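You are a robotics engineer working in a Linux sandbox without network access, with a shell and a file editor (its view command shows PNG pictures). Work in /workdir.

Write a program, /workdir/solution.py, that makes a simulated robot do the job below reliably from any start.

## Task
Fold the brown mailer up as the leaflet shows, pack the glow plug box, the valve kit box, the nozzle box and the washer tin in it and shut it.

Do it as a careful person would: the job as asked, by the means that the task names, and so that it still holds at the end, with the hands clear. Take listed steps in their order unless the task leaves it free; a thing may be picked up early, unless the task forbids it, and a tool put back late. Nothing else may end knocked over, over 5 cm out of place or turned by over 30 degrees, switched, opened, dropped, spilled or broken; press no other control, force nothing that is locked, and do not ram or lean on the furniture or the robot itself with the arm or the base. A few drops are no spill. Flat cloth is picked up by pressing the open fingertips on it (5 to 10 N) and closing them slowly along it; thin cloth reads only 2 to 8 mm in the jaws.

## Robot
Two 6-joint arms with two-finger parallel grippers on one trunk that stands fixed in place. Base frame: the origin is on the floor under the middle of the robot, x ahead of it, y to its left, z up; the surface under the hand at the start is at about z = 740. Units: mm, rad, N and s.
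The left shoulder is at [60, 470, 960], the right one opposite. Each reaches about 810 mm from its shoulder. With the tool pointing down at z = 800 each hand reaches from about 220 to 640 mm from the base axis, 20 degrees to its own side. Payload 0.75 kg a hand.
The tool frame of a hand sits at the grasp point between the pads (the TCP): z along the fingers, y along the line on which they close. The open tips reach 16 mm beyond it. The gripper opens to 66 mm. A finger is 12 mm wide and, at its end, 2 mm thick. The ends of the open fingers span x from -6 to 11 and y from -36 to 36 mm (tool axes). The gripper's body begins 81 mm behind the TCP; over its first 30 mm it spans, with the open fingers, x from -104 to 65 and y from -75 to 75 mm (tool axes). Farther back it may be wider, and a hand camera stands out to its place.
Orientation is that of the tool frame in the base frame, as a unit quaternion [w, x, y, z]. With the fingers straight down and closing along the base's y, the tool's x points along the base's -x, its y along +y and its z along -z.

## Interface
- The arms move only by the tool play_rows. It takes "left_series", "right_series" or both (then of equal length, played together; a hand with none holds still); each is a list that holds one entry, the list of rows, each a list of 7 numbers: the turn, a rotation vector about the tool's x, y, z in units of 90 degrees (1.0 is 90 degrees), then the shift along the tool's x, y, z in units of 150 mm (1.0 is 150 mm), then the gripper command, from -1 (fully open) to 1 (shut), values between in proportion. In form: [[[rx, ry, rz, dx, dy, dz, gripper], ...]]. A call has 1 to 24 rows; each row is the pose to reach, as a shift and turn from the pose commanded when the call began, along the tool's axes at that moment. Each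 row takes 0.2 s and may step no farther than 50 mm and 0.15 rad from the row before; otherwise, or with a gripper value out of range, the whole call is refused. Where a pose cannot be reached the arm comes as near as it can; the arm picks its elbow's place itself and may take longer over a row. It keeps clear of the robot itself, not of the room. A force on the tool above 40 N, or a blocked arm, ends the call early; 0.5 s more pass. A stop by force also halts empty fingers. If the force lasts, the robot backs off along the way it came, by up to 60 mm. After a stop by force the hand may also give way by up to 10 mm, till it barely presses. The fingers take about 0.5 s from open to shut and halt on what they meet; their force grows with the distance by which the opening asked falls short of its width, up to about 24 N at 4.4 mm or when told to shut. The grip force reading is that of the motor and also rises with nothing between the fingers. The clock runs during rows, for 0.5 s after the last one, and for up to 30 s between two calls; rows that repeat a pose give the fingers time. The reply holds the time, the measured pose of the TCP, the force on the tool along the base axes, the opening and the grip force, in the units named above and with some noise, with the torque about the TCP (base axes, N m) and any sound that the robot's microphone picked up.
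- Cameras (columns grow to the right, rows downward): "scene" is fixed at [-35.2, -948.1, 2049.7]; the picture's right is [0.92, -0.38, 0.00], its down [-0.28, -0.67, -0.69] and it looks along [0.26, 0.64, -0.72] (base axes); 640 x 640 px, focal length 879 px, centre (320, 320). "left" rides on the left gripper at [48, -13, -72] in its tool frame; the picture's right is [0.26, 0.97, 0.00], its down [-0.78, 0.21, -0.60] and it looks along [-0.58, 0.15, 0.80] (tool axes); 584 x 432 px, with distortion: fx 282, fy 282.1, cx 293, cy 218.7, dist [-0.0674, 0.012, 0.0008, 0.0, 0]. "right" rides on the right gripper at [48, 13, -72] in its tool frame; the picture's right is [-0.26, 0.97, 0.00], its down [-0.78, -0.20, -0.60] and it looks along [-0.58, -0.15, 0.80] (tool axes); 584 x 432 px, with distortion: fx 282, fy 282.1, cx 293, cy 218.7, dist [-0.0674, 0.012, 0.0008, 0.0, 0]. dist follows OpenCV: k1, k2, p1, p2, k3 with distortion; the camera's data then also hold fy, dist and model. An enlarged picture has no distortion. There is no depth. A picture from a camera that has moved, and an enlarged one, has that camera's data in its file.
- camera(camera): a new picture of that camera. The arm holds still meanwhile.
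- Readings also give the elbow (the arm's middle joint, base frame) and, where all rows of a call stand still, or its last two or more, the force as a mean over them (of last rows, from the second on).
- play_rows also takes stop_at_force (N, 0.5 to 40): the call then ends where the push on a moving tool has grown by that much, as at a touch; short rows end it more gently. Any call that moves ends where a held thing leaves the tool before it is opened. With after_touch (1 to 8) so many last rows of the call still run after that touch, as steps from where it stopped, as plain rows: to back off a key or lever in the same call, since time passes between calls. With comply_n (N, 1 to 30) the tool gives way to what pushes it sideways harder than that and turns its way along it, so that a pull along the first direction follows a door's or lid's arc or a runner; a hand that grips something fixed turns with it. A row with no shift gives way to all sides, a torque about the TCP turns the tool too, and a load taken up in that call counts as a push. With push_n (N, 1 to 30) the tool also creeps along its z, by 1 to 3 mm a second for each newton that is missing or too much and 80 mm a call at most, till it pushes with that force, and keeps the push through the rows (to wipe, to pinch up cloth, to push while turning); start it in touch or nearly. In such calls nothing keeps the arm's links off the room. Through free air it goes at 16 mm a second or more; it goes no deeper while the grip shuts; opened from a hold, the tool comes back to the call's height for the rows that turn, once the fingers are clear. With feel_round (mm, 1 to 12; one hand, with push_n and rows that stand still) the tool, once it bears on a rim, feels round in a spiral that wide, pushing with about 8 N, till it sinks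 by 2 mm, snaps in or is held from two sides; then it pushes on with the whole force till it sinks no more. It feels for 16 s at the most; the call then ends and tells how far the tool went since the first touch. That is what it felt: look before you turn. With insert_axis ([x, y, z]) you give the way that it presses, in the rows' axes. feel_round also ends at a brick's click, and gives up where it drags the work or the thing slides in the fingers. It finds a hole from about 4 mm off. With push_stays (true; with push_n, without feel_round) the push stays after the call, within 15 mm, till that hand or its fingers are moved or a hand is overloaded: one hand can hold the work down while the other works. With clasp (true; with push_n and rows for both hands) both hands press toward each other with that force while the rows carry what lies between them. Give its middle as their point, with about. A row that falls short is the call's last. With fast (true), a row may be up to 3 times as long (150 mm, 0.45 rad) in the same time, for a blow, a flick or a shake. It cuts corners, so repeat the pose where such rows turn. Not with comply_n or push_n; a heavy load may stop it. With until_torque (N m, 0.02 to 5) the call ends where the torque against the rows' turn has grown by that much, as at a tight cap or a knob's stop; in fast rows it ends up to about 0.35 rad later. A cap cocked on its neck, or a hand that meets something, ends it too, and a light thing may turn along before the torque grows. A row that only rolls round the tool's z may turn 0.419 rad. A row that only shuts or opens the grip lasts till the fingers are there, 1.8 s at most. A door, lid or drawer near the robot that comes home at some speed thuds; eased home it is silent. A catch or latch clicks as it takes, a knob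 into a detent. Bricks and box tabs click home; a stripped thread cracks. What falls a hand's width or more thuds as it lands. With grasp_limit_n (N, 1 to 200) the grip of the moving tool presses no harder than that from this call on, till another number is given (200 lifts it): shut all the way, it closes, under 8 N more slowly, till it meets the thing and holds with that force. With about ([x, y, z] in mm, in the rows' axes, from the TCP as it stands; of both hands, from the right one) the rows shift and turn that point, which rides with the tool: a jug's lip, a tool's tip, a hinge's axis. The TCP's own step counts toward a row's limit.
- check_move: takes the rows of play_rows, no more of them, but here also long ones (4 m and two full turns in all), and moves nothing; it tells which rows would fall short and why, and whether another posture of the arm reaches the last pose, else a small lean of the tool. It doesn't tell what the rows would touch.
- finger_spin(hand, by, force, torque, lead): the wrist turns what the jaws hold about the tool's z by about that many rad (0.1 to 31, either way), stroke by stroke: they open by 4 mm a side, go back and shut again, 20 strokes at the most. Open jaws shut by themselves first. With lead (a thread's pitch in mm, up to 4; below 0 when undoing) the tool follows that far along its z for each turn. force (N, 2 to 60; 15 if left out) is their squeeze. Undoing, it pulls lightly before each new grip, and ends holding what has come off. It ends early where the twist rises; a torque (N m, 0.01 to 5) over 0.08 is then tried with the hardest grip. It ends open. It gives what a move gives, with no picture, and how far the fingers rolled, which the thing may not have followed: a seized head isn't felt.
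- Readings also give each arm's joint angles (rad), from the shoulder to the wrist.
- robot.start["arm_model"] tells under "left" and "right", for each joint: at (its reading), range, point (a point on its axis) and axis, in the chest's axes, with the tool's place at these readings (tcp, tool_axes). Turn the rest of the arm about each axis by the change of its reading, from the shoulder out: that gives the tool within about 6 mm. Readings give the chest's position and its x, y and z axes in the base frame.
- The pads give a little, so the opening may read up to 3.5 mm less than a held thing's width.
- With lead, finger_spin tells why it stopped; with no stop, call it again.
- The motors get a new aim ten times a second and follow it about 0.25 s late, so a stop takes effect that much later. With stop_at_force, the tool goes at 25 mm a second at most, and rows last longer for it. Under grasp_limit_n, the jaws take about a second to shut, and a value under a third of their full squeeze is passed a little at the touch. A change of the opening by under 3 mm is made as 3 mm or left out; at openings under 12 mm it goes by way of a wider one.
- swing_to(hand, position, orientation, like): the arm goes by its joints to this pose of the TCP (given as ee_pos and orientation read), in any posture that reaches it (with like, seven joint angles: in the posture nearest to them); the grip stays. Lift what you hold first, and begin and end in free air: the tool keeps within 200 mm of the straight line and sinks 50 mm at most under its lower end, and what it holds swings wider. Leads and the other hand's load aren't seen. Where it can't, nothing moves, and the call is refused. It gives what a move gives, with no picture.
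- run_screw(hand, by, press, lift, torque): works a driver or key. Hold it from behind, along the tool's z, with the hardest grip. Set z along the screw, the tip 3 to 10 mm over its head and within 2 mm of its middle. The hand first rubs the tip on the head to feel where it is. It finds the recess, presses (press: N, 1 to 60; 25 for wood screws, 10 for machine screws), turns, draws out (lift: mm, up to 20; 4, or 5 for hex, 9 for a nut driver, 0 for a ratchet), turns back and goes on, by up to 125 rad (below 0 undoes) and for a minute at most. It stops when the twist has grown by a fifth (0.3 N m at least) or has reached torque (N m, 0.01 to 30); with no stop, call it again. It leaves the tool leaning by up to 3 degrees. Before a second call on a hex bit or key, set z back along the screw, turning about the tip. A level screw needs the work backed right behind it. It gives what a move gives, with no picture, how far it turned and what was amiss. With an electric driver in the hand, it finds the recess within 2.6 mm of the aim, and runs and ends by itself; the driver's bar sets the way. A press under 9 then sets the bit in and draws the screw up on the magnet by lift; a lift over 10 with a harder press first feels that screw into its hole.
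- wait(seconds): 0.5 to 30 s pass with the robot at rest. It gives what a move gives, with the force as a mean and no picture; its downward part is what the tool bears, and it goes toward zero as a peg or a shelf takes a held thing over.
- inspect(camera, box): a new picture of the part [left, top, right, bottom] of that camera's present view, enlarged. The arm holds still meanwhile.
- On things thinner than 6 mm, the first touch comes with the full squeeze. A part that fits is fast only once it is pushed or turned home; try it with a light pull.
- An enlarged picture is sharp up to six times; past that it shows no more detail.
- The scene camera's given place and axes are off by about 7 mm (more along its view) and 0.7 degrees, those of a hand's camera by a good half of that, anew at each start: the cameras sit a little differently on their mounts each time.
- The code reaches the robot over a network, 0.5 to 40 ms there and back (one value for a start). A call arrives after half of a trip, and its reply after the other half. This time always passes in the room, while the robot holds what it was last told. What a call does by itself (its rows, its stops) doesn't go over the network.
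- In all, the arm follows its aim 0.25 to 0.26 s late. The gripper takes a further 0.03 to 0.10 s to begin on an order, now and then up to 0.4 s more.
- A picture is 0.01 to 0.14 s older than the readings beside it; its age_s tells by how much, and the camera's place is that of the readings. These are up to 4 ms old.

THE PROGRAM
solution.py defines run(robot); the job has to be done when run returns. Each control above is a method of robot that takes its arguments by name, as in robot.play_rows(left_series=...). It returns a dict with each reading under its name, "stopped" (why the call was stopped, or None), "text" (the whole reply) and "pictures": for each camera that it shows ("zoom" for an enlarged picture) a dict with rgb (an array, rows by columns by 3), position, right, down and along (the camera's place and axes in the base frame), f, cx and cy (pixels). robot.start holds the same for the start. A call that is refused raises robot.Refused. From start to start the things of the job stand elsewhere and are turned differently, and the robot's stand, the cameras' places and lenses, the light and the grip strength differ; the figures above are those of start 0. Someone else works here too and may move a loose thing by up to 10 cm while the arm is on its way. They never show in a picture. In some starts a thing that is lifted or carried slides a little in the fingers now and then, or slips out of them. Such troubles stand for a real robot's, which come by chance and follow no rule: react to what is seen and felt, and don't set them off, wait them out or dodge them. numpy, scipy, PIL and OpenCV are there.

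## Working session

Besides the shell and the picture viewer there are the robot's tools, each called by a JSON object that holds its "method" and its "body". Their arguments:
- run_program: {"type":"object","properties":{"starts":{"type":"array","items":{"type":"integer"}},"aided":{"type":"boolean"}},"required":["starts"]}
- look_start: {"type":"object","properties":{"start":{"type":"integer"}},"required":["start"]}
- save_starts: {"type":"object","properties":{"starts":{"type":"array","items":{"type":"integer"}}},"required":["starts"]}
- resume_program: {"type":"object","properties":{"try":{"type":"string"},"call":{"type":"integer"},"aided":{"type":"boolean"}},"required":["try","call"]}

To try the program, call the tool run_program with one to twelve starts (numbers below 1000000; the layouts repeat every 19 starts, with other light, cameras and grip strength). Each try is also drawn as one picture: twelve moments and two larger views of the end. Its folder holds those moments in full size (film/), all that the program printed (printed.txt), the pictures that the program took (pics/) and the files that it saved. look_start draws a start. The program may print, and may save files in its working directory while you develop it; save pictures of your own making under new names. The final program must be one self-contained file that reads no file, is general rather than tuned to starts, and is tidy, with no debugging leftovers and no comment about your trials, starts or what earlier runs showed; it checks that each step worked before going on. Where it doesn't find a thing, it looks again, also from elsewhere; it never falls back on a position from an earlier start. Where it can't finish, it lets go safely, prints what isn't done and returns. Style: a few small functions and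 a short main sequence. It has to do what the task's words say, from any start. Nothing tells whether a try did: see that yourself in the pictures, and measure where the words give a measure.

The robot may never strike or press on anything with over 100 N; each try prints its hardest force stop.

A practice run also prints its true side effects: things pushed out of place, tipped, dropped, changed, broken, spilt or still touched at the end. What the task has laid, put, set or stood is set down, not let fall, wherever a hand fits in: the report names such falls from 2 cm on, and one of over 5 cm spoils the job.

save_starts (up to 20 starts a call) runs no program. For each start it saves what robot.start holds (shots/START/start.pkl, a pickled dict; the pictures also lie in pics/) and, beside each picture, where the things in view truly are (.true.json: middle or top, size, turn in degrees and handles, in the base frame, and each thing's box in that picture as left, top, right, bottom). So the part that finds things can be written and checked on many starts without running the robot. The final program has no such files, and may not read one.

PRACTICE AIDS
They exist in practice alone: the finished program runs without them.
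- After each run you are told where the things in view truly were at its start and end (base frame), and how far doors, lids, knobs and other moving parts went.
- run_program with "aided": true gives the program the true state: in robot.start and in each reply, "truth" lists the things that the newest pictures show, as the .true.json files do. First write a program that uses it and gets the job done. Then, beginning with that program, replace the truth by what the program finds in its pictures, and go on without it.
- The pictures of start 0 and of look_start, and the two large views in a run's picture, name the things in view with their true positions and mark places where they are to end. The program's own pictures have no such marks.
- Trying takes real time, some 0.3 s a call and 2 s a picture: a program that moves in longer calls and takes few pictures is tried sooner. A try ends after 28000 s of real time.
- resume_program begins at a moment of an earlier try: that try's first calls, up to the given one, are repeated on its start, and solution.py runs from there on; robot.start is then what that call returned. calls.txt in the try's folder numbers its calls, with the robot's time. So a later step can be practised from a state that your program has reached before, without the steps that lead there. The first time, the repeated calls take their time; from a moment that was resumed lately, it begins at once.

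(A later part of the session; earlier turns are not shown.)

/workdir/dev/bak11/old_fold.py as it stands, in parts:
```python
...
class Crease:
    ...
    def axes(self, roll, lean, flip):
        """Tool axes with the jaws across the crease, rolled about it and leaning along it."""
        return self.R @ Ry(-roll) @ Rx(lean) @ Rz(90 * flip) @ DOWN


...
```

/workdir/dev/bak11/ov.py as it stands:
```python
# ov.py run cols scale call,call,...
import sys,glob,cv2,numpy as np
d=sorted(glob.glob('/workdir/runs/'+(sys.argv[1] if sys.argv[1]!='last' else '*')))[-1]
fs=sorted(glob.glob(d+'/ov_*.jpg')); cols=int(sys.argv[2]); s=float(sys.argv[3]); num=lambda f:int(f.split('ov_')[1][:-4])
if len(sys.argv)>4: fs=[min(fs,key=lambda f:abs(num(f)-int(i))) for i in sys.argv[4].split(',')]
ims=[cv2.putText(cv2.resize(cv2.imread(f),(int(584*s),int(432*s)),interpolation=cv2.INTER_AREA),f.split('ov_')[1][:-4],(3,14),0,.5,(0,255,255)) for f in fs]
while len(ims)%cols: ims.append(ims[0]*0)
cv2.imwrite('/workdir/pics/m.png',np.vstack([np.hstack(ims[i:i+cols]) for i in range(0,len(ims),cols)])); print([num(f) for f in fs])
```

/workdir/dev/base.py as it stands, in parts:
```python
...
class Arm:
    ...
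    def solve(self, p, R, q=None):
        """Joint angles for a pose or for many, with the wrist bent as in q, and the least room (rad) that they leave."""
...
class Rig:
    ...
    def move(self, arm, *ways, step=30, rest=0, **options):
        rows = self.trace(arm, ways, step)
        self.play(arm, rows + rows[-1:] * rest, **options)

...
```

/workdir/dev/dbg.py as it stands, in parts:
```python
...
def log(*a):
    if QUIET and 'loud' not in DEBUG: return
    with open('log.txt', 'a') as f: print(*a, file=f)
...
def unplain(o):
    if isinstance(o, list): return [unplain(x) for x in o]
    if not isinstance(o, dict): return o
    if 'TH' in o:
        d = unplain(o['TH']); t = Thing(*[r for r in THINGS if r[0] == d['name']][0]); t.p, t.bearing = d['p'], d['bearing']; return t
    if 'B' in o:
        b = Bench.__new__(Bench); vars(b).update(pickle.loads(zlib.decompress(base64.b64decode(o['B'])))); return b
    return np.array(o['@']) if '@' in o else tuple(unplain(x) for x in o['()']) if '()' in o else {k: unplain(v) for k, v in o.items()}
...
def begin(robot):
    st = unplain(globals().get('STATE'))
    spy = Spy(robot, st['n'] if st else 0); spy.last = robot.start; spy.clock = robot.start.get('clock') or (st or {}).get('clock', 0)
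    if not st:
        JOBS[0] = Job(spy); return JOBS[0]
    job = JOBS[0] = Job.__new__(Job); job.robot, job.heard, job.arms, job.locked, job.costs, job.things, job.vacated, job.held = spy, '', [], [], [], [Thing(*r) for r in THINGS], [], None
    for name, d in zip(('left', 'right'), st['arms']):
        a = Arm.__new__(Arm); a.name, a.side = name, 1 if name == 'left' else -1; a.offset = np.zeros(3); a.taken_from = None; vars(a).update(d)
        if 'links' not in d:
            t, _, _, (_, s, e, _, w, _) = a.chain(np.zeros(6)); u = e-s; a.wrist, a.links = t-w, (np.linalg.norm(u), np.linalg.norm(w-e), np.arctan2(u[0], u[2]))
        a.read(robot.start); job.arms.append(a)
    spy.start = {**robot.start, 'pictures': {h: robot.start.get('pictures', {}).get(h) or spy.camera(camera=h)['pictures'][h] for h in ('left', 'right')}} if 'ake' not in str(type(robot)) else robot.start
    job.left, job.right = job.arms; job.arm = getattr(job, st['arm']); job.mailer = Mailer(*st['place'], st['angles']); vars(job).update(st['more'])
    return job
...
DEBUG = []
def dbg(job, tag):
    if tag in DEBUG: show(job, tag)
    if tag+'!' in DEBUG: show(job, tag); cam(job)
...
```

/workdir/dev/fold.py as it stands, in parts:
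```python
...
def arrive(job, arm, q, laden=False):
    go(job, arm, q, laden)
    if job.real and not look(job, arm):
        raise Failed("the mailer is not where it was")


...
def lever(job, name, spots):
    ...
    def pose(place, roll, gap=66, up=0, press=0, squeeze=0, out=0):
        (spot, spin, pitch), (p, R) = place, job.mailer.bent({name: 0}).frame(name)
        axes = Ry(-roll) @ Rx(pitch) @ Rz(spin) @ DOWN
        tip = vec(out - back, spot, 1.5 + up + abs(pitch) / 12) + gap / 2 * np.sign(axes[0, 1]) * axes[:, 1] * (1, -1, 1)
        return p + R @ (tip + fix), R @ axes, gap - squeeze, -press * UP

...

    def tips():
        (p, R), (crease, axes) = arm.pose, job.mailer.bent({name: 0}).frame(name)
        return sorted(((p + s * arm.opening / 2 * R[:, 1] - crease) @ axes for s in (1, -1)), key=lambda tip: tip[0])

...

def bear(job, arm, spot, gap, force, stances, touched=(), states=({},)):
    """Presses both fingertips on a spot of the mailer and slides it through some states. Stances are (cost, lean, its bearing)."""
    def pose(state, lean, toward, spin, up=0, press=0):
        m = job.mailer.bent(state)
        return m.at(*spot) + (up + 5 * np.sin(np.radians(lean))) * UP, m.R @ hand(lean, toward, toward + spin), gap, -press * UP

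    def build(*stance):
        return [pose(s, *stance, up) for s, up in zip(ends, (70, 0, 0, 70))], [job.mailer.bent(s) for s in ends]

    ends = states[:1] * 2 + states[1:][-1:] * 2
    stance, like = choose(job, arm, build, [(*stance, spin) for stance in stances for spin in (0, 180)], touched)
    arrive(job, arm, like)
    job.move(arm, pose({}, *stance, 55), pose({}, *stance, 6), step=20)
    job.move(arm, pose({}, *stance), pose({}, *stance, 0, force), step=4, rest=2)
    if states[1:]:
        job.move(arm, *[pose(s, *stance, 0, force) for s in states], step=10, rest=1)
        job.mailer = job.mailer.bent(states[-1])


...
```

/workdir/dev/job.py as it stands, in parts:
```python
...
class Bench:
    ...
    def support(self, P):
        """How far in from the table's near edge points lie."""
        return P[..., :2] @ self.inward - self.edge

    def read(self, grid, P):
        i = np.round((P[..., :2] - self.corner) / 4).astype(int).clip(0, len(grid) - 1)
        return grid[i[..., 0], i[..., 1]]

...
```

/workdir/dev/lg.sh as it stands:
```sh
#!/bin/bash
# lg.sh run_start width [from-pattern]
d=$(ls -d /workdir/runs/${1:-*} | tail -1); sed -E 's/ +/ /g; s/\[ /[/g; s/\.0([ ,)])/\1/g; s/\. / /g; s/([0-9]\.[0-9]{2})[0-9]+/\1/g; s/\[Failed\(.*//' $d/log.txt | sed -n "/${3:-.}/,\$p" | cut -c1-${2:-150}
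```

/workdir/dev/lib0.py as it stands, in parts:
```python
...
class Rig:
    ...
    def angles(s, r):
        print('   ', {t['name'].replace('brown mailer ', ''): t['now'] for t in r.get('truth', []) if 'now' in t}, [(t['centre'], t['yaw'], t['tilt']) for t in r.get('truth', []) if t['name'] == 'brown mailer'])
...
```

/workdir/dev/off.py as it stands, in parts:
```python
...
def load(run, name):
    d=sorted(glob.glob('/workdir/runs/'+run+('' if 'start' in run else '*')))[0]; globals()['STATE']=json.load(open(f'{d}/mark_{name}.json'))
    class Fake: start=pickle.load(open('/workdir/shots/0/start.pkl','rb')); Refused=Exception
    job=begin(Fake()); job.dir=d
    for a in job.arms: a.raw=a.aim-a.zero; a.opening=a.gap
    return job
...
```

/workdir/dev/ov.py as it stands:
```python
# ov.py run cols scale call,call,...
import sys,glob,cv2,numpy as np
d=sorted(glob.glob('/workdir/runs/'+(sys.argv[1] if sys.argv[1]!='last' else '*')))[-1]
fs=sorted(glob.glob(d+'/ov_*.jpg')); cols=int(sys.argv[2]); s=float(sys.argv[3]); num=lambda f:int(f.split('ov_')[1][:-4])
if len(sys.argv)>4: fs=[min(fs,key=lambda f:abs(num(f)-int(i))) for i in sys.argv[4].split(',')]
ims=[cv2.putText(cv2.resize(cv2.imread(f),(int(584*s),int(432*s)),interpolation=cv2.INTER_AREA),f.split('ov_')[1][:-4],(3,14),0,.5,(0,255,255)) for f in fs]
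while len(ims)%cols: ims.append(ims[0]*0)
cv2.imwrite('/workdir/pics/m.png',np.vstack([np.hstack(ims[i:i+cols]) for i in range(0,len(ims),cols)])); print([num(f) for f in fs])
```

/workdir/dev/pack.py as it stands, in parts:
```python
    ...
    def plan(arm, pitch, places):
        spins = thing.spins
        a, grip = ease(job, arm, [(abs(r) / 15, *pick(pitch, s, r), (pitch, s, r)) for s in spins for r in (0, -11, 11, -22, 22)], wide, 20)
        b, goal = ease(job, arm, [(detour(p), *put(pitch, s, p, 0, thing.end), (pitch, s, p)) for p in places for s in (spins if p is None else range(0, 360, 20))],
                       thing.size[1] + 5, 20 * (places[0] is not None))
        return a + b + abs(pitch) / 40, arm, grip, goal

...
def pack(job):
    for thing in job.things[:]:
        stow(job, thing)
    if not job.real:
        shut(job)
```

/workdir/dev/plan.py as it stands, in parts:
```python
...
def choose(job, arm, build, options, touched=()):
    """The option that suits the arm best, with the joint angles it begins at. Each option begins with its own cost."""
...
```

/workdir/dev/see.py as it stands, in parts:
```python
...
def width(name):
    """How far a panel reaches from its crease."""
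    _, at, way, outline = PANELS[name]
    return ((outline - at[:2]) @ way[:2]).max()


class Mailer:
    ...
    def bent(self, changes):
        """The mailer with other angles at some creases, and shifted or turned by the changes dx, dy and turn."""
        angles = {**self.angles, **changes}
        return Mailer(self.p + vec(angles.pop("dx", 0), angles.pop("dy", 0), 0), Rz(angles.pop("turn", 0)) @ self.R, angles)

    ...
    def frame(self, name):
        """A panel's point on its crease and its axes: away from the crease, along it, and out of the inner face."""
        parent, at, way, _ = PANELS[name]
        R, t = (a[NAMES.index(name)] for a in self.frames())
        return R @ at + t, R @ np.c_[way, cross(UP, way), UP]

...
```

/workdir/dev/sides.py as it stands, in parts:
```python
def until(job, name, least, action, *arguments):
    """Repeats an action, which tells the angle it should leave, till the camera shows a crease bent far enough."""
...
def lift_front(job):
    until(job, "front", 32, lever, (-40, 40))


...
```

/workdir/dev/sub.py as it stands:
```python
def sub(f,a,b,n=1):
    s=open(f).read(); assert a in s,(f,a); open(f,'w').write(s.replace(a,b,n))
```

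View /workdir/pics/m.png

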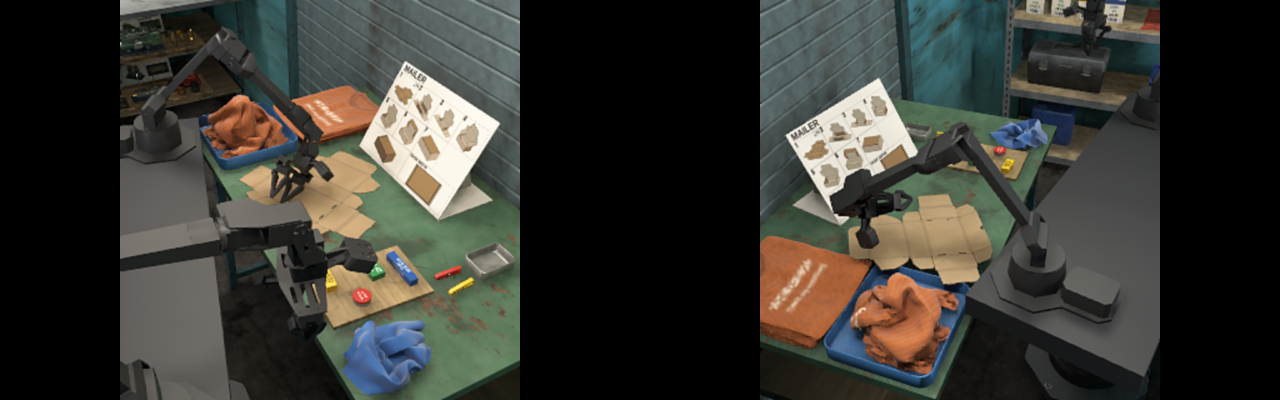

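```bash
cd /workdir/dev; mkdir -p ../bak12; cp *.py *.sh ../bak12/; cat > /tmp/e.py <<'EOF'
from sub import sub
s=open('fold.py').read()
a=s.index("    def tips():\n        (p, R), (crease"); b=s.index("def bear(")
s=s[:a]+'''    def lag():
        (p, R), (crease, axes) = arm.pose, job.mailer.bent({name: 0}).frame(name)
        return (p - crease) @ axes[:, 0] + back - abs(33 * R[:, 1] @ axes[:, 0])

    arm, start, fix = job.arm, job.mailer.angles[name], np.zeros(3)
    span = width(name) * np.cos(np.radians(start)) + start / 40
    back = min(12, 66 - span)
    gap = back + span
    unbacked = {spot: 3 * (job.bench.support(pose((spot, 90, 0), 0, out=45)[0]) < 15) for spot in spots}
    options = [((50 - most + abs(skew) + abs(pitch) / 2) / 10 + unbacked[spot], most, spot, spin + skew, pitch)
               for most, spot, spin, skew, pitch in product((50, 44, 38), spots, (90, -90), (0, -10, 10), (0, -8, 8, -16, 16))]
    (most, *place), like = choose(job, arm, build, options, [name])
    arrive(job, arm, arm.solve(*pose(place, -2, up=25 + start, out=7)[:2], like)[0])
    job.move(arm, pose(place, -7, up=14, out=7))
    job.move(arm, pose(place, -7, up=5, press=5, out=7), step=3)
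    for out in (-6, -10, -14):
        job.move(arm, pose(place, -7, up=5, press=5, out=out), step=4, rest=1); log('slid', out, round(lag(), 1)); dbg(job, 'slid')
        if lag() < -1.5:
            break
    fix[0] = lag() - 1.5
    job.move(arm, pose(place, -3, press=8), pose(place, -2.5, press=24), step=4); dbg(job, 'set')
    job.move(arm, pose(place, -2.5, gap, 0, 24, 5), step=2, rest=2, grasp_limit_n=8); dbg(job, 'shut')
    rolls = [-1.5, 0, 2, *np.linspace(5, most, 9), most, most * 0.75, most / 2]
    job.move(arm, *[pose(place, roll, gap, 0, 24, 5 + back * (roll / 80) ** 2) for roll in rolls], step=10); dbg(job, 'peak')
    job.move(arm, pose(place, most / 2, gap, 0, 12), pose(place, most / 2, press=6), rest=1, step=10, grasp_limit_n=200)
    job.move(arm, pose(place, most / 4), pose(place, 0, up=8, out=3), pose(place, 0, up=62, out=6))
    return min(start + 18, 36)


'''+s[b:]
open('fold.py','w').write(s)
sub('dbg.py',"    st = unplain(globals().get('STATE'))\n","    st = unplain(globals().get('STATE'))\n    if 'STATES' in globals(): st = min(unplain(STATES), key=lambda s: abs(s['clock'] - (robot.start.get('clock') or s['clock'])) + sum(np.abs(a['aim'] - a['zero'] - np.delete(robot.start[h + '_joint angles'], 2)).sum() for h, a in zip(('left', 'right'), s['arms']))); log('state', st['id']); globals()['ID'] = st['id']\n")
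EOF
python3 /tmp/e.py 2>&1 || (cp /tmp/e.py e_.py; python3 e_.py)
cat > mk.sh <<'EOF'
#!/bin/bash
# mk.sh main.py [run mark]...
cd /workdir/dev; cat base.py see.py job.py plan.py fold.py sides.py items.py pack.py lid.py place.py main.py dbg.py $1 > /workdir/solution.py; shift
[ -n "$1" ] && echo "STATES = []" >> /workdir/solution.py
while [ -n "$1" ]; do d=$(ls -d /workdir/runs/$1* | head -1); python3 -c "
import json; s=json.load(open('$d/mark_$2.json')); s['id']='$1 $2'; open('/workdir/solution.py','a').write('\nSTATES.append(%r)\n'%s); print('$(basename $d)', s['n'])"; shift 2; done
python3 -m py_compile /workdir/solution.py; rm -rf /workdir/__pycache__
EOF
cat > m23.py <<'EOF'
def run(robot):
    job = begin(robot); DEBUG.extend(['slid', 'set', 'shut', 'peak'])
    lift_front(job)
    until(job, "back earL", 31, lever, (7,))
    until(job, "innerL", 29, lever, (0, -4, 4))
EOF
grep -c "def lag" fold.py; ./mk.sh m23.py 087_start26 s0 087_start23 s0
```

```text
Traceback (most recent call last):
  File "/tmp/e.py", line 1, in <module>
    from sub import sub
ModuleNotFoundError: No module named 'sub'
1
087_start26 33
087_start23 33
```

{"method": "resume_program", "body": {"try": "087_start26", "call": 33, "aided": true}}

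```text
start 26: the program ran to its end; ended at 238 s after 112 calls; force stops 0; side effects: none; picture: runs/088_start26/film.png
truly, at the start (base frame, mm): brown mailer middle [441.0, 225.0, 741.0], turned -52.0 degrees; glow plug box middle [612.0, -115.0, 762.0], turned -76.0 degrees; brown mailer inside top [444.0, 227.0, 743.0], turned -52.0 degrees; valve kit box middle [543.0, -98.0, 761.0], turned -76.0 degrees; nozzle box middle [428.0, -113.0, 762.0], turned -82.0 degrees; washer tin middle [492.0, -181.0, 761.0], turned -79.0 degrees; brown mailer front wall middle [376.0, 174.0, 741.0], turned to 0.0 degrees (shut 90.0, open 0.0); brown mailer left front ear middle [307.0, 264.0, 741.0], turned to -0.0 degrees (shut 90.0, open 0.0); blue cloth middle [500.0, -338.0, 758.0], its own corners [[609.0, -280.0, 751.0], [585.0, -366.0, 741.0], [403.0, -345.0, 741.0], [485.0, -249.0, 748.0]], 26% lying open; brown mailer left outer wall middle [365.0, 321.0, 741.0], turned to -0.0 degrees (shut 90.0, open 0.0); brown mailer left wall top middle [346.0, 347.0, 741.0], turned to 0.0 degrees (shut 90.0, open 0.0); brown mailer left inner wall middle [326.0, 372.0, 741.0], turned to 0.0 degrees (shut 90.0, open 0.0); brown mailer right front ear middle [447.0, 85.0, 741.0], turned to -0.0 degrees (shut 90.0, open 0.0); brown mailer back wall middle [506.0, 276.0, 741.0], turned to -0.0 degrees (shut 90.0, open 0.0); brown mailer left back ear middle [435.0, 364.0, 741.0], turned to 0.0 degrees (shut 90.0, open 0.0); brown mailer right outer wall middle [516.0, 128.0, 741.0], turned to -0.0 degrees (shut 90.0, open 0.0)
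truly, at the end (base frame, mm): brown mailer middle [459.0, 231.0, 742.0], turned -52.0 degrees; glow plug box middle [612.0, -115.0, 762.0], turned -76.0 degrees; brown mailer inside top [462.0, 233.0, 743.0], turned -52.0 degrees; valve kit box middle [543.0, -98.0, 761.0], turned -76.0 degrees; nozzle box middle [428.0, -113.0, 762.0], turned -82.0 degrees; washer tin middle [492.0, -181.0, 761.0], turned -79.0 degrees; brown mailer left front ear middle [328.0, 273.0, 756.0], turned to 0.0 degrees (shut 90.0, open 0.0); brown mailer front wall middle [396.0, 182.0, 756.0], turned to 30.6 degrees (shut 90.0, open 0.0); brown mailer left outer wall middle [383.0, 327.0, 742.0], turned to -0.0 degrees (shut 90.0, open 0.0); brown mailer left wall top middle [364.0, 353.0, 742.0], turned to 0.0 degrees (shut 90.0, open 0.0); brown mailer left inner wall middle [344.0, 378.0, 742.0], turned to 0.2 degrees (shut 90.0, open 0.0); brown mailer left back ear middle [455.0, 368.0, 753.0], turned to 29.2 degrees (shut 90.0, open 0.0); brown mailer right front ear middle [467.0, 93.0, 756.0], turned to 0.0 degrees (shut 90.0, open 0.0); brown mailer back wall middle [524.0, 282.0, 742.0], turned to -0.0 degrees (shut 90.0, open 0.0); brown mailer right outer wall middle [534.0, 134.0, 742.0], turned to 0.0 degrees (shut 90.0, open 0.0); brown mailer left lid wing middle [526.0, 413.0, 742.0], turned to 0.1 degrees (shut 90.0, open 0.0)
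truly, parts that move: brown mailer front wall turns from 90 (shut) to 0 (open) degrees: 0 at the start, 0 to 49.3 on the way, 30.6 at the end; brown mailer left front ear turns from 90 (shut) to 0 (open) degrees: -0 at the start, -0 to -0 on the way, 0 at the end; brown mailer left outer wall turns from 90 (shut) to 0 (open) degrees: -0 at the start, -0 to -0 on the way, -0 at the end; brown mailer left wall top turns from 90 (shut) to 0 (open) degrees: 0 at the start, 0 to 0.3 on the way, 0 at the end; brown mailer left inner wall turns from 90 (shut) to 0 (open) degrees: 0 at the start, 0 to 0.2 on the way, 0.2 at the end; brown mailer right front ear turns from 90 (shut) to 0 (open) degrees: -0 at the start, -0 to -0 on the way, 0 at the end; brown mailer back wall turns from 90 (shut) to 0 (open) degrees: -0 at the start, -0 to -0 on the way, -0 at the end; brown mailer left back ear turns from 90 (shut) to 0 (open) degrees: 0 at the start, 0 to 33.5 on the way, 29.2 at the end
```

{"method": "resume_program", "body": {"try": "087_start23", "call": 33, "aided": true}}

```text
start 23: the program crashed; ended at 158 s after 72 calls; force stops 0; side effects: none; picture: runs/089_start23/film.png
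truly, at the start (base frame, mm): brown mailer middle [379.0, 329.0, 741.0], turned -66.0 degrees; glow plug box middle [573.0, -12.0, 762.0], turned -74.0 degrees; brown mailer inside top [382.0, 330.0, 743.0], turned -66.0 degrees; valve kit box middle [504.0, 3.0, 761.0], turned -74.0 degrees; nozzle box middle [389.0, -14.0, 762.0], turned -80.0 degrees; washer tin middle [455.0, -81.0, 761.0], turned -77.0 degrees; spares board middle [483.0, -32.0, 746.0], turned -77.0 degrees; blue cloth middle [446.0, -234.0, 758.0], its own corners [[558.0, -180.0, 751.0], [531.0, -265.0, 741.0], [349.0, -238.0, 741.0], [435.0, -144.0, 748.0]], 26% lying open; brown mailer front wall middle [303.0, 295.0, 741.0], turned to 0.0 degrees (shut 90.0, open 0.0); brown mailer right front ear middle [350.0, 192.0, 741.0], turned to -0.0 degrees (shut 90.0, open 0.0); brown mailer right outer wall middle [428.0, 217.0, 741.0], turned to -0.0 degrees (shut 90.0, open 0.0); brown mailer back wall middle [455.0, 362.0, 741.0], turned to -0.0 degrees (shut 90.0, open 0.0); brown mailer left front ear middle [258.0, 400.0, 741.0], turned to -0.0 degrees (shut 90.0, open 0.0); brown mailer left outer wall middle [329.0, 441.0, 741.0], turned to -0.0 degrees (shut 90.0, open 0.0); brown mailer right wall top middle [441.0, 187.0, 741.0], turned to 0.0 degrees (shut 90.0, open 0.0); brown mailer right back ear middle [499.0, 258.0, 741.0], turned to 0.0 degrees (shut 90.0, open 0.0)
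truly, at the end (base frame, mm): brown mailer middle [381.0, 328.0, 742.0], turned -66.0 degrees; glow plug box middle [573.0, -12.0, 762.0], turned -74.0 degrees; brown mailer inside top [385.0, 329.0, 743.0], turned -66.0 degrees; valve kit box middle [504.0, 3.0, 761.0], turned -74.0 degrees; washer tin middle [455.0, -81.0, 761.0], turned -77.0 degrees; brown mailer left back ear middle [408.0, 465.0, 742.0], turned to 0.0 degrees (shut 90.0, open 0.0); brown mailer left lid wing middle [489.0, 490.0, 742.0], turned to 0.0 degrees (shut 90.0, open 0.0); brown mailer back wall middle [457.0, 362.0, 742.0], turned to -0.0 degrees (shut 90.0, open 0.0); brown mailer lid middle [531.0, 396.0, 742.0], turned to 0.1 degrees (shut 90.0, open 0.0); brown mailer left outer wall middle [330.0, 439.0, 742.0], turned to 0.0 degrees (shut 90.0, open 0.0); brown mailer tuck flap middle [602.0, 428.0, 742.0], turned to -0.0 degrees (shut 90.0, open 0.0); brown mailer left wall top middle [317.0, 469.0, 742.0], turned to -0.0 degrees (shut 90.0, open 0.0); brown mailer left inner wall middle [304.0, 498.0, 742.0], turned to -0.0 degrees (shut 90.0, open 0.0); brown mailer right lid wing middle [574.0, 302.0, 742.0], turned to 0.0 degrees (shut 90.0, open 0.0); brown mailer right back ear middle [502.0, 258.0, 742.0], turned to 0.0 degrees (shut 90.0, open 0.0); brown mailer left front ear middle [260.0, 398.0, 742.0], turned to 0.0 degrees (shut 90.0, open 0.0)
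truly, parts that move: brown mailer front wall turns from 90 (shut) to 0 (open) degrees: 0 at the start, 0 to 0.2 on the way, 0.2 at the end; brown mailer right front ear turns from 90 (shut) to 0 (open) degrees: -0 at the start, -0 to -0 on the way, 0 at the end; brown mailer right outer wall turns from 90 (shut) to 0 (open) degrees: -0 at the start, -0 to -0 on the way, 0 at the end; brown mailer back wall turns from 90 (shut) to 0 (open) degrees: -0 at the start, -0.1 to -0 on the way, -0 at the end; brown mailer left front ear turns from 90 (shut) to 0 (open) degrees: -0 at the start, -0 to -0 on the way, 0 at the end; brown mailer left outer wall turns from 90 (shut) to 0 (open) degrees: -0 at the start, -0 to -0 on the way, 0 at the end; brown mailer right wall top turns from 90 (shut) to 0 (open) degrees: 0 at the start, 0 to 0 on the way, -0 at the end; brown mailer right back ear turns from 90 (shut) to 0 (open) degrees: 0 at the start, 0 to 0 on the way, 0 at the end
Traceback (most recent call last):
  File "solution.py", line 1714, in run
    lift_front(job)
    ~~~~~~~~~~^^^^^
  File "solution.py", line 1123, in lift_front
    until(job, "front", 32, lever, (-40, 40))
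    ~~~~~^^^^^^^^^^^^^^^^^^^^^^^^^^^^^^^^^^^^
  File "solution.py", line 1085, in until
    raise Failed(f"the {name} panel does not stay folded")
<run_path>.Failed: the front panel does not stay folded
```

```bash
cd /workdir/dev; ls -ld --time-style=full-iso ../runs/08[89]*/{mark_3*,calls.txt} | cut -c30-; for r in 088 089; do ./lg.sh "$r*" 125 | grep -Ev "^(@|go|choose|look)"; done
```

```text
4 1970-01-01 00:00:00.000000000 +0000 ../runs/088_start26/calls.txt
1 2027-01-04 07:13:44.129272128 +0000 ../runs/088_start26/mark_35.json
8 1970-01-01 00:00:00.000000000 +0000 ../runs/089_start23/calls.txt
1 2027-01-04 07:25:24.604500794 +0000 ../runs/089_start23/mark_35.json
state 087_start26 s0
 #34 x=441 y=225 z=741 yaw=38 nox=428 noy=-113 noz=762 vax=543 vay=-98 vaz=761 glx=612 gly=-115 glz=762 wax=492 way=-181 waz=
slid -6 4.4
slid 45.7 tips [-50.5 39.3 7.4] [-115.9 40.5 -0.2] err [-10.5 -0.1 -0.4] F [-6.8 7.5 7.7] T [1.2 2.9 -0.6] op 65.9 0.2
slid -10 -1.3
slid 46.6 tips [-44.8 38.9 7.6] [-110.2 39.9 -0 ] err [-8.8 -0.6 -0.2] F [-6.4 7.4 8.1] T [0.9 3.1 0.1] op 65.9 0.0
 #42 x=445
slid -14 -4.2
slid 47.5 tips [-41.9 38.1 7.5] [-107.3 39.2 -0.1] err [-9.9 -1.3 -0.3] F [-6.1 7.2 8.7] T [1.9 3.3 0.1] op 65.9 0.1
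set 49 tips [-40.3 39.5 2.4] [-106.2 39.1 -0.6] err [0 -0.7 -0.6] F [-1.7 -0.8 18.6] T [1.2 -4.3 2.4] op 65.9 0.0
shut 54.9 tips [-40.8 39.6 2.4] [-105.8 39.1 -0.5] err [0 -0.6 -0.6] F [-1.8 1.8 17.8] T [1.5 -4.8 1.4] op 65.1 8.1
 #45 FW=6 y=228
peak 59.1 tips [-39.8 39.7 2.9] [-94.7 40 27.8] err [3 -0.1 -1.6] F [3 -2.8 13.5] T [1.2 -2.3 -0.6] op 60.3 0.0
gauge front 6 0.7 5.8
slid -6 4.5
slid 75.2 tips [-50.4 41 7.3] [-115.8 42.4 -0.2] err [-10.5 1.7 -0.4] F [-6.7 8.1 8 ] T [1.6 2.3 -0.5] op 65.9 0.1
slid -10 1.6
slid 76.2 tips [-47.5 40.4 7.1] [-112.9 41.8 -0.4] err [-11.7 1.1 -0.6] F [-6.6 8 7.3] T [1.5 3.1 -0.4] op 65.9 0.1
 #56 x=449
slid -14 -3.4
slid 77.1 tips [-42.4 39.8 7 ] [-107.9 40.9 -0.4] err [-10.6 0.4 -0.7] F [-6.1 7 8.7] T [1.3 3.5 -0.1] op 65.9 0.0
 #57 y=231
set 78.6 tips [-39.7 41.3 2.6] [-105.5 40.7 -0.4] err [1.2 1 -0.5] F [-1.8 2.3 18.2] T [1 2 2.5] op 65.9 0.0
shut 79.9 tips [-40.5 41.4 2.6] [-105.2 40.8 -0.3] err [1 1.1 -0.4] F [-1.3 4 18.5] T [0.7 -3.6 1.2] op 64.8 6.0
 #59 FW=26
peak 83.8 tips [-43.3 40.8 3 ] [-97.8 41.2 27.9] err [0.3 1 -1.5] F [1 -3.8 14 ] T [1 -2.7 0.4] op 59.9 0.1
 #61 x=452
gauge front 24 0.8 26.2
slid -6 5.5
slid 97.3 tips [-47.5 41.9 6.9] [-113 43.4 -0.6] err [-11.5 2.7 -0.8] F [-7.8 10.3 11 ] T [2.8 4.3 -1.4] op 65.9 1.0
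slid -10 -0.2
slid 98.2 tips [-41.8 40.8 6.8] [-107.3 41.8 -0.9] err [-9.8 1.3 -1 ] F [-7.3 7.8 5.8] T [2 2.4 -0.3] op 65.9 0.6
slid -14 -2.6
slid 99.1 tips [-39.4 40 6.9] [-104.9 41.2 -0.7] err [-11.4 0.6 -0.9] F [-6.6 8.9 8.3] T [0.6 3.2 -0.9] op 65.9 1.3
set 100.6 tips [-38 41 1.9] [-103.9 41 -1 ] err [-0.1 1 -1.1] F [-1.5 4.1 18.6] T [0.6 -2.2 1.1] op 65.9 0.1
shut 106.5 tips [-38.6 41.1 1.9] [-103.3 41 -0.7] err [-0.4 1.1 -1 ] F [-3 6.5 19.6] T [1 -6.6 2.3] op 64.8 7.7
 #73 FW=49
peak 110.5 tips [-43.8 40.6 2.8] [-97.8 41.1 28 ] err [-3.3 0.9 -1.4] F [0.1 -3 14.2] T [1 -1.4 -0.6] op 59.6 5.4
 #74 FW=39
 #75 FW=31 x=455 y=234
gauge front 30 0.9 30.6
slid -6 10.0
slid 126.1 tips [77 88.1 5.5] [75.1 153.7 -0.5] err [0.1 16.2 -1.5] F [-9.1 19 18 ] T [6.1 -2.1 3.1] op 65.9 2.7
slid -10 6.5
slid 127.1 tips [77.9 84.6 6 ] [75.9 150.1 -0 ] err [0.9 16.6 -1 ] F [-7.8 17.9 17.7] T [7.6 0 2.3] op 65.9 2.5
slid -14 4.8
slid 128 tips [78.8 82.8 5.2] [76.5 148.5 -0.6] err [1.7 18.9 -1.7] F [-9.9 21.8 20.3] T [7.2 -2.4 2.8] op 65.9 3.1
set 129.9 tips [76.6 84.1 2.5] [76.2 148.8 -0.3] err [0.4 2.2 -0.4] F [-4.3 7.2 19.7] T [-6.5 -2.3 -1.5] op 64.8 0.1
shut 131 tips [76.6 83.9 2.3] [76.2 142.4 -0.4] err [0.4 0.2 -0.7] F [-3.6 6.2 20 ] T [-6.3 -2.2 0.5] op 58.5 0.0
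peak 134.9 tips [76.1 83.6 3.2] [76.1 134.3 26.7] err [0.1 -1.1 -1.5] F [1.6 -3.4 13.5] T [-2.2 -1.2 0.3] op 55.9 0.0
gauge back earL 17 5.3 0.1
gauge back earL 16 5.8 0.1
gauge back earL 16 5.9 0.1
gauge back earL 15 5.5 0.1
gauge back earL 11 4.2 0.1
slid -6 8.9
slid 165.4 tips [76.5 86.9 6 ] [74.7 152.5 -0 ] err [-0.4 15 -1 ] F [-9.2 17.9 17.6] T [6 -2 2.9] op 65.9 0.3
slid -10 4.3
slid 166.3 tips [77.8 82.4 6.5] [75.9 148 0.4] err [0.8 14.5 -0.6] F [-7.1 16.3 14.6] T [7.2 -0.1 2.5] op 65.9 0.4
slid -14 -0.7
slid 167.2 tips [78.5 77.3 6.6] [76.7 142.9 0.3] err [1.6 13.4 -0.5] F [-6.5 14.8 12.7] T [5.3 -0.3 1.5] op 65.9 0.4
set 168.9 tips [76.7 76.3 2.9] [76.6 142.2 0.2] err [0.6 0.5 -0 ] F [-0.5 4.1 17.6] T [-5.7 -2.2 -1.3] op 65.9 0.1
shut 170.1 tips [76.7 76.5 2.9] [76.6 141.5 0.4] err [0.7 1.9 -0 ] F [-2.4 5.7 18.5] T [-6.7 -2.7 -1.1] op 65.1 7.5
 #109 LBE=34
peak 174 tips [76.6 83 3.4] [76.4 133.3 27.8] err [0.5 4 -0.7] F [0.3 -0.5 16.1] T [0.2 -1 1 ] op 55.9 7.5
 #110 LBE=29
 #111 x=459 y=230
gauge back earL 29 0.7 29.2
slid -6 5.7
slid 188.7 tips [3.8 221.9 0.3] [4.9 156.3 6.7] err [0.3 11.8 -0.5] F [-5 17 17.6] T [6.3 -1.3 0.8] op 65.9 0.9
slid -10 5.6
slid 189.8 tips [3.9 221.8 0.3] [5.1 156.1 6.3] err [0.5 15.7 -0.7] F [-3.5 19.5 20.7] T [7.3 -1.8 0.9] op 65.9 1.1
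slid -14 5.7
slid 190.9 tips [4.1 222.1 0.4] [5.8 156.1 5.9] err [0.9 19.8 -0.8] F [-4.8 23.6 26.1] T [9.1 -1.9 0.5] op 66.2 0.8
set 192.8 tips [3.8 221.7 0.1] [4.3 156.2 2.8] err [0 1.3 -0.1] F [-2.2 3.4 20.8] T [1.4 1 0.6] op 65.5 0.1
shut 194.1 tips [3.9 218 0.2] [4.2 156.7 2.9] err [0.1 -0.3 -0 ] F [-2.8 4.4 19.8] T [-5.2 -0.3 1.2] op 61.4 1.2
peak 198.1 tips [3.9 210.7 28.6] [4.2 156.3 3.6] err [0 -1.1 -0.9] F [0.4 -2.9 14.5] T [-2.5 0.9 0.3] op 59.9 0.2
gauge innerL 17 5.7 0.0
gauge innerL 8 1.7 0.0
slid -6 7.9
slid 218.2 tips [3.3 223.7 0.2] [4.7 158.1 6.4] err [-0 14 -0.7] F [-4.4 17.4 18.3] T [5.9 -1.7 0.3] op 65.9 1.0
slid -10 7.7
slid 219.3 tips [3.5 223.5 0.1] [5.1 157.9 5.7] err [0.3 17.8 -1.1] F [-4.5 22.7 24.1] T [8.5 -2.1 0.6] op 65.9 1.4
slid -14 7.6
slid 220.4 tips [3.5 223.6 0 ] [5.6 157.6 5 ] err [0.6 21.7 -1.5] F [-5.4 25.9 26.3] T [9.3 -2.1 1.4] op 66.2 1.0
set 222.6 tips [3.6 224.1 0.3] [3.9 158.6 2.9] err [-0.2 2.2 0 ] F [-1 6 16.2] T [-6.1 -0 -0.4] op 65.5 0.0
shut 223.7 tips [3.7 221.5 0.2] [3.9 159.1 2.8] err [-0.2 1.2 -0.1] F [-1.1 3.1 14.9] T [-3.7 0.3 0 ] op 62.5 0.1
peak 227.6 tips [3.4 212.6 28.7] [3.8 158.5 3.6] err [-0.4 -0.5 -0.8] F [1.7 -3.6 10.5] T [-2.4 0.2 0.4] op 59.6 0.1
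gauge innerL 26 6 0.2
gauge innerL 32 1.7 0.2
state 087_start23 s0
 #34 x=379 y=329 z=741 yaw=24 nox=389 noy=-14 noz=762 vax=504 vay=3 vaz=761 glx=573 gly=-12 glz=762 wax=455 way=-81 waz=761
slid -6 7.4
slid 41 tips [-53.4 -39.8 8.1] [-119 -38 0.6] err [-13.4 1.1 0.4] F [-13 10.7 16.4] T [-0.8 6 -2.1] op 66 0.7
slid -10 7.3
slid 42.1 tips [-53.3 -40.3 7.7] [-118.8 -38 0.5] err [-17.3 0.8 0.2] F [-16.2 12.5 18.9] T [-0.9 7.5 -2.8] op 66 0.1
slid -14 7.2
slid 43.2 tips [-53.2 -41 7.4] [-118.7 -38.2 0.4] err [-21.2 0.4 -0 ] F [-19.4 12.4 21.1] T [-1.1 8.6 -2.9] op 66 0.1
set 45.3 tips [-53.2 -38.3 3.3] [-119 -37.9 0.8] err [-1.4 1.9 0.5] F [-5.6 6.4 22.2] T [0.3 -8.1 0.6] op 65.8 0.1
shut 46.6 tips [-53.3 -38.2 3.1] [-116 -38.1 0.7] err [0 1.8 0.4] F [-3.6 4.7 22 ] T [2 -7.6 0.6] op 62.8 0.0
peak 50.7 tips [-52.7 -38.7 4.2] [-106.3 -38.8 29 ] err [2.1 1.2 -0.3] F [2.9 -2 15.4] T [1 -2.1 -0.3] op 59.1 0.1
gauge front 1 0.6 0.2
slid -6 6.8
slid 69 tips [-52.8 -40 8.1] [-118.4 -38.6 0.7] err [-12.8 0.7 0.5] F [-11.9 10 15 ] T [-1.5 4.7 -1.6] op 66 1.4
slid -10 6.8
slid 70.2 tips [-52.8 -40.5 7.9] [-118.4 -38.8 0.7] err [-16.8 0.3 0.4] F [-15 10.4 14 ] T [-1.6 5.3 -1.5] op 66 2.0
slid -14 6.5
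slid 71.3 tips [-52.5 -41.1 7.5] [-118.1 -38.8 0.7] err [-20.5 0 0.2] F [-17.9 11.6 16.8] T [-1.3 6.6 -2.6] op 66 1.2
set 73.2 tips [-52.8 -38.5 3.6] [-118.1 -38.4 1 ] err [-1.5 1.5 0.7] F [-5.6 8.2 24.5] T [0.5 -8.8 0.6] op 65.3 0.1
shut 74.5 tips [-52.9 -38.8 3.7] [-115.1 -38.8 1.1] err [-0 1.2 0.8] F [-3.1 4.3 24.5] T [2.7 -7.9 0.9] op 62.3 0.0
peak 78.5 tips [-52.3 -39.3 4.1] [-106.2 -39.4 28.9] err [1.6 0.6 -0.4] F [2.1 -1.9 14.5] T [0.6 -2.3 0.1] op 59.3 0.0
gauge front -2 1.5 0.2
slid -6 6.6
slid 90.9 tips [-52.5 -40.2 7.9] [-118.1 -38.9 0.3] err [-12.6 0.4 0.1] F [-12.6 10.4 15.2] T [-1.2 5.7 -2.2] op 66 0.2
slid -10 6.5
slid 92 tips [-52.4 -40.9 7.5] [-118 -39 0.4] err [-16.5 0 0 ] F [-14.9 9.7 13.1] T [-1.4 5.3 -2 ] op 66 0.5
slid -14 6.4
slid 93.2 tips [-52.3 -41.4 7.2] [-117.9 -39 0.3] err [-20.4 -0.2 -0.2] F [-17.8 11.2 19.5] T [-1.6 7.5 -2.5] op 66 0.3
set 95.1 tips [-52.1 -39 3.4] [-118.1 -38.8 0.5] err [-1.3 1 0.4] F [-4.2 7.6 24.2] T [0.1 -8.4 0.7] op 66 0.1
shut 96.2 tips [-52.4 -39.1 3.4] [-115.2 -39.1 0.5] err [0 0.8 0.4] F [-3 4 23.9] T [2.6 -8.2 1 ] op 62.8 0.0
peak 100.1 tips [-51.9 -39.8 4 ] [-105.2 -39.7 28.6] err [2.1 0.2 -0.6] F [2.1 -1.8 15.4] T [0.7 -2.4 0.6] op 58.7 0.1
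gauge front 1 0.6 0.2
slid -6 6.5
slid 117.9 tips [-52.5 -39.8 8.3] [-118.1 -38.2 0.7] err [-12.5 1 0.5] F [-13.6 10.2 16.4] T [-0.9 6 -1.5] op 66 0.4
slid -10 6.4
slid 119.1 tips [-52.4 -40.4 7.9] [-118 -38.3 0.7] err [-16.4 0.6 0.3] F [-14.3 11.4 16.8] T [-1.3 6.8 -3 ] op 66 0.5
slid -14 6.4
slid 120.2 tips [-52.4 -40.9 7.5] [-118 -38.6 0.6] err [-20.4 0.2 0.1] F [-17.4 11.4 18.3] T [-1.1 8.1 -2.8] op 66 0.2
set 122.1 tips [-52.4 -38.3 3.7] [-118.1 -38.1 0.8] err [-1.4 1.8 0.7] F [-4.2 5.2 22.6] T [0.2 -9 1.1] op 65.8 0.1
shut 124 tips [-52.8 -38.1 3.5] [-112.5 -38.2 0.8] err [1.2 1.8 0.6] F [-1.7 3.2 20.8] T [2.9 -6.8 0.4] op 59.8 0.3
peak 127.9 tips [-52.1 -39.1 4.2] [-105.4 -39.2 28.8] err [2 0.8 -0.4] F [2.7 -2.2 16.3] T [1.2 -2.5 0.1] op 58.7 0.0
gauge front -2 1.6 0.2
slid -6 6.1
slid 140.5 tips [-52.1 -40.1 7.8] [-117.6 -38.7 0.5] err [-12.1 0.6 0.2] F [-12 10.1 15.4] T [-1.4 5.7 -2.1] op 66 0.9
slid -10 6.1
slid 141.7 tips [-52 -40.8 7.8] [-117.6 -38.8 0.6] err [-16.1 0.2 0.2] F [-14.9 10.9 17.3] T [-1.3 7.2 -2.3] op 66 1.6
slid -14 6.0
slid 142.8 tips [-51.9 -41.4 7.5] [-117.4 -38.9 0.4] err [-19.9 -0.2 0 ] F [-17.7 10.9 15.9] T [-1.4 6.4 -2.3] op 66 0.9
set 144.7 tips [-51.9 -38.9 3.5] [-117.3 -38.6 0.6] err [-1.2 1.2 0.5] F [-6.2 7.6 25.1] T [-0 -8.6 1.1] op 65.5 0.0
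shut 146 tips [-52.2 -38.9 3.5] [-114.4 -38.8 0.7] err [0.1 1.1 0.6] F [-4 5.8 24.4] T [2.3 -8.5 0.8] op 62.3 0.1
peak 150 tips [-51.5 -39.4 4.1] [-104.9 -39.2 28.5] err [2 0.6 -0.6] F [2.6 -3 15 ] T [0.4 -2.9 0.2] op 58.7 0.1
gauge front 1 0.8 0.2
```

```bash
cd /workdir/dev; cat > e_.py <<'EOF'
from sub import sub
s=open('fold.py').read()
a=s.index("    def lag():"); b=s.index("def bear(")
s=s[:a]+'''    arm, start, fix = job.arm, job.mailer.angles[name], np.zeros(3)
    span = width(name) * np.cos(np.radians(start)) + start / 40
    back = min(12, 66 - span)
    gap = back + span
    unbacked = {spot: 3 * (job.bench.support(pose((spot, 90, 0), 0, out=45)[0]) < 15) for spot in spots}
    options = [((50 - most + abs(skew) + abs(pitch) / 2) / 10 + unbacked[spot], most, spot, spin + skew, pitch)
               for most, spot, spin, skew, pitch in product((50, 44, 38), spots, (90, -90), (0, -10, 10), (0, -8, 8, -16, 16))]
    (most, *place), like = choose(job, arm, build, options, [name])
    out = width(name) + back - 60 - start / 8
    arrive(job, arm, arm.solve(*pose(place, -2, up=25 + start, out=out)[:2], like)[0])
    job.move(arm, pose(place, 3, up=10, out=out))
    job.move(arm, *[pose(place, roll, 66, 0, press, out=out) for roll, press in ((3, 0), (3, 12), (-1.2, 24))], step=4)
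    job.move(arm, pose(place, -1.2, 60, 0, 24, 10, out), step=2, rest=1, grasp_limit_n=10); dbg(job, 'shut')
    (p, R), (crease, axes), found = arm.pose, job.mailer.bent({name: 0}).frame(name), arm.opening
    fix[0] = (p - crease) @ axes[:, 0] + abs(R[:, 1] @ axes[:, 0]) * (found / 2 - gap) + back; log('edge', found, round(fix[0], 1))
    job.move(arm, pose(place, -2.6, found, 0, 13, out=gap - found), pose(place, -7, found, 4.5, 13, out=gap - found),
             *[pose(place, -7, gap, 5, 13)] * 3, pose(place, -2.6, gap, 0, 13), pose(place, -2.4, gap, 0, 27), step=4); dbg(job, 'set')
    job.move(arm, pose(place, -2.4, gap, 0, 27, 6), pose(place, -2, gap, 0, 27, 6)); dbg(job, 'shut')
    job.move(arm, *[pose(place, roll, gap, 0, 27, 6 + back * (roll / 90) ** 2) for roll in (0, *np.linspace(4, most, 9), most, most * 0.75, most / 2)], step=10); dbg(job, 'peak')
    job.move(arm, pose(place, most / 2, gap, 0, 12), pose(place, most / 2, press=6), rest=1, step=10, grasp_limit_n=200)
    job.move(arm, pose(place, most / 4), pose(place, 0, up=8, out=3), pose(place, 0, up=62, out=6))
    return min(start + 18, 36)


'''+s[b:]
open('fold.py','w').write(s)
EOF
python3 e_.py; ./lg.sh 087_start20 150 "@27" | grep -Ev "^(go|look)" | head -42; echo; ./lg.sh 087_start21 150 "@312" | grep -Ev "^(go|look)" | head -14; echo;  grep -B3 -A3 "^pinch" ../runs/087_start22/log.txt | sed -E 's/ +/ /g' | cut -c1-170; grep -E "^(284|312) " ../runs/087_start2[01]/calls.txt; python3 ov.py 088_start26 2 0.8 200,112
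```

```text
@277
 #281 LLW=-12 BW=92 L=9 TF=5
 #283 LLW=-1 BW=81 L=1 TF=2
choose 3.08 [0, -24, -1]
@284
 #288 LIW=89 LWT=75 LOW=89 LFE=89
 #289 LIW=102 LWT=72
 #290 LIW=117 LWT=63
pinch 738.5 tips [4.3 92.2 31.9] [4.2 84.1 31.8] err [4.3 -0.5 5.8] F [8.7 -1.1 7.4] T [0.7 1.9 -0.2] op 8.1 24.8
 #291 LWT=66
pinch 743.1 tips [3.5 92.8 31.5] [3.4 84.5 31.5] err [3.5 -0 5.5] F [7.2 -1.1 8.2] T [0.8 1.6 0 ] op 8.3 24.8
 #292 LIW=113
pinch 747.6 tips [3.4 93 31 ] [3.4 84.7 31 ] err [3.4 0.2 4.9] F [5.2 -1.4 8.2] T [0.9 -0.6 -1.2] op 8.3 24.8
 #294 LIW=92 LWT=62
 #295 LIW=68 LWT=46 LOW=52 LFE=84
FAILED the side wall's tabs did not click home
@297
@300
@303
 #305 LBE=86
gauge front 81 0.5 80.8
gauge back 80 0.6 81.2
gauge lid 3 0.9 1.4
gauge front earL 87 6 84.4
gauge back earL 91 4.2 86.3
gauge outerL 54 1.6 51.8
gauge topL 52 4.7 45.8
gauge innerL 57 3.6 68.2
@305
gauge front earL 87 6 84.4
gauge back earL 91 6 86.3
gauge topL 55 3.9 45.8
gauge innerL 59 3.7 68.2
@307
gauge front earL 87 4.1 84.4
gauge back earL 91 5.5 86.3
gauge topL 51 2.7 45.8
gauge innerL 62 4.4 68.2
@309
gauge front earL 88 5.9 84.4
gauge back earL 92 6 86.3
gauge innerL 64 3.8 68.2

@312
 TXT 316 818.9 ['stopped in row 24 (left hand): the held thing left the tool; the commanded pose is now the measured one'] stopped in row 24 (left han
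 #316 LIW=90 LWT=77 LOW=89
 #317 LIW=100 LWT=71 LBE=93
 TXT 318 822.6 ['stopped in row 5 (left hand): the held thing left the tool; the commanded pose is now the measured one'] stopped in row 5 (left hand)
 #318 LIW=110 LBE=90
 #319 LIW=105
 #321 LIW=109 x=473
pinch 828.4 tips [-1.1 93.5 26.9] [-1.1 85.1 26.8] err [-1.1 0.6 0.7] F [-8.1 -1.8 8.4] T [0.4 -1.1 -0.5] op 8.4 24.9
pinch 832.9 tips [-1.1 92.5 26.5] [-1.1 84.1 26.5] err [-1.1 -0.4 0.4] F [-5.4 -1.8 5.6] T [0.2 -0.9 -0.6] op 8.4 25.2
pinch 837.6 tips [-1.1 92.9 26 ] [-1.1 84.5 25.9] err [-1.1 0 -0.1] F [-2.6 -0.7 7.2] T [-0 1.2 -0.6] op 8.4 25.4
 #325 LIW=88 LWT=62 x=477 y=234
 #326 LIW=65 LWT=44 LOW=52 LFE=88 LBE=87 x=469
FAILED the side wall's tabs did not click home

 #334 LIW=83 LWT=82 LOW=90
 #335 LIW=102 LWT=72
 #336 LIW=106
pinch 862.5 tips [-12. 94.3 29.4] [-12.1 86.1 29.3] err [2.9 1.6 3.3] F [-2.9 -0.8 7.5] T [ 0.7 -1.6 -1.2] op 8.2 24.7
 TXT 337 867.0 ['heard: click, click'] None
 #337 LIW=101 LWT=80 FW=87 ROW=-1
pinch 867.0 tips [-14. 94.5 28. ] [-14. 85.9 28. ] err [1. 1.5 1.9] F [-0.7 -0.4 4.5] T [ 1.1 -1.3 -0.5] op 8.6 24.8
== mark s4 340 870.2
here [453.1 165.2 740. ] -30 inf [] [Failed('the left hand has no way to get there'), 1]
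@340
--
 #500 RIW=90 RWT=77
 TXT 501 1257.4 ['heard: click, click'] None
 #501 RIW=98 RWT=83
pinch 1257.4 tips [ -2.9 -96.4 28.7] [ -2.9 -88.2 28.6] err [-2.9 -3.7 2.5] F [-5.4 0.4 9.5] T [-2.3 -3.9 -0.5] op 8.2 29.4
== mark s6 504 1260.6
here [377.4 169.3 740. ] 173 0.16208535525570356 [0.5 0.7] [Failed('the right hand has no way to get there'), 1]
choose 0.52 [33, -3, 45, 1]
../runs/087_start20/calls.txt:284 720.4 s play_rows
../runs/087_start20/calls.txt:312 791.6 s play_rows
../runs/087_start21/calls.txt:284 751.6 s play_rows
../runs/087_start21/calls.txt:312 805.3 s play_rows
[145, 113]
```

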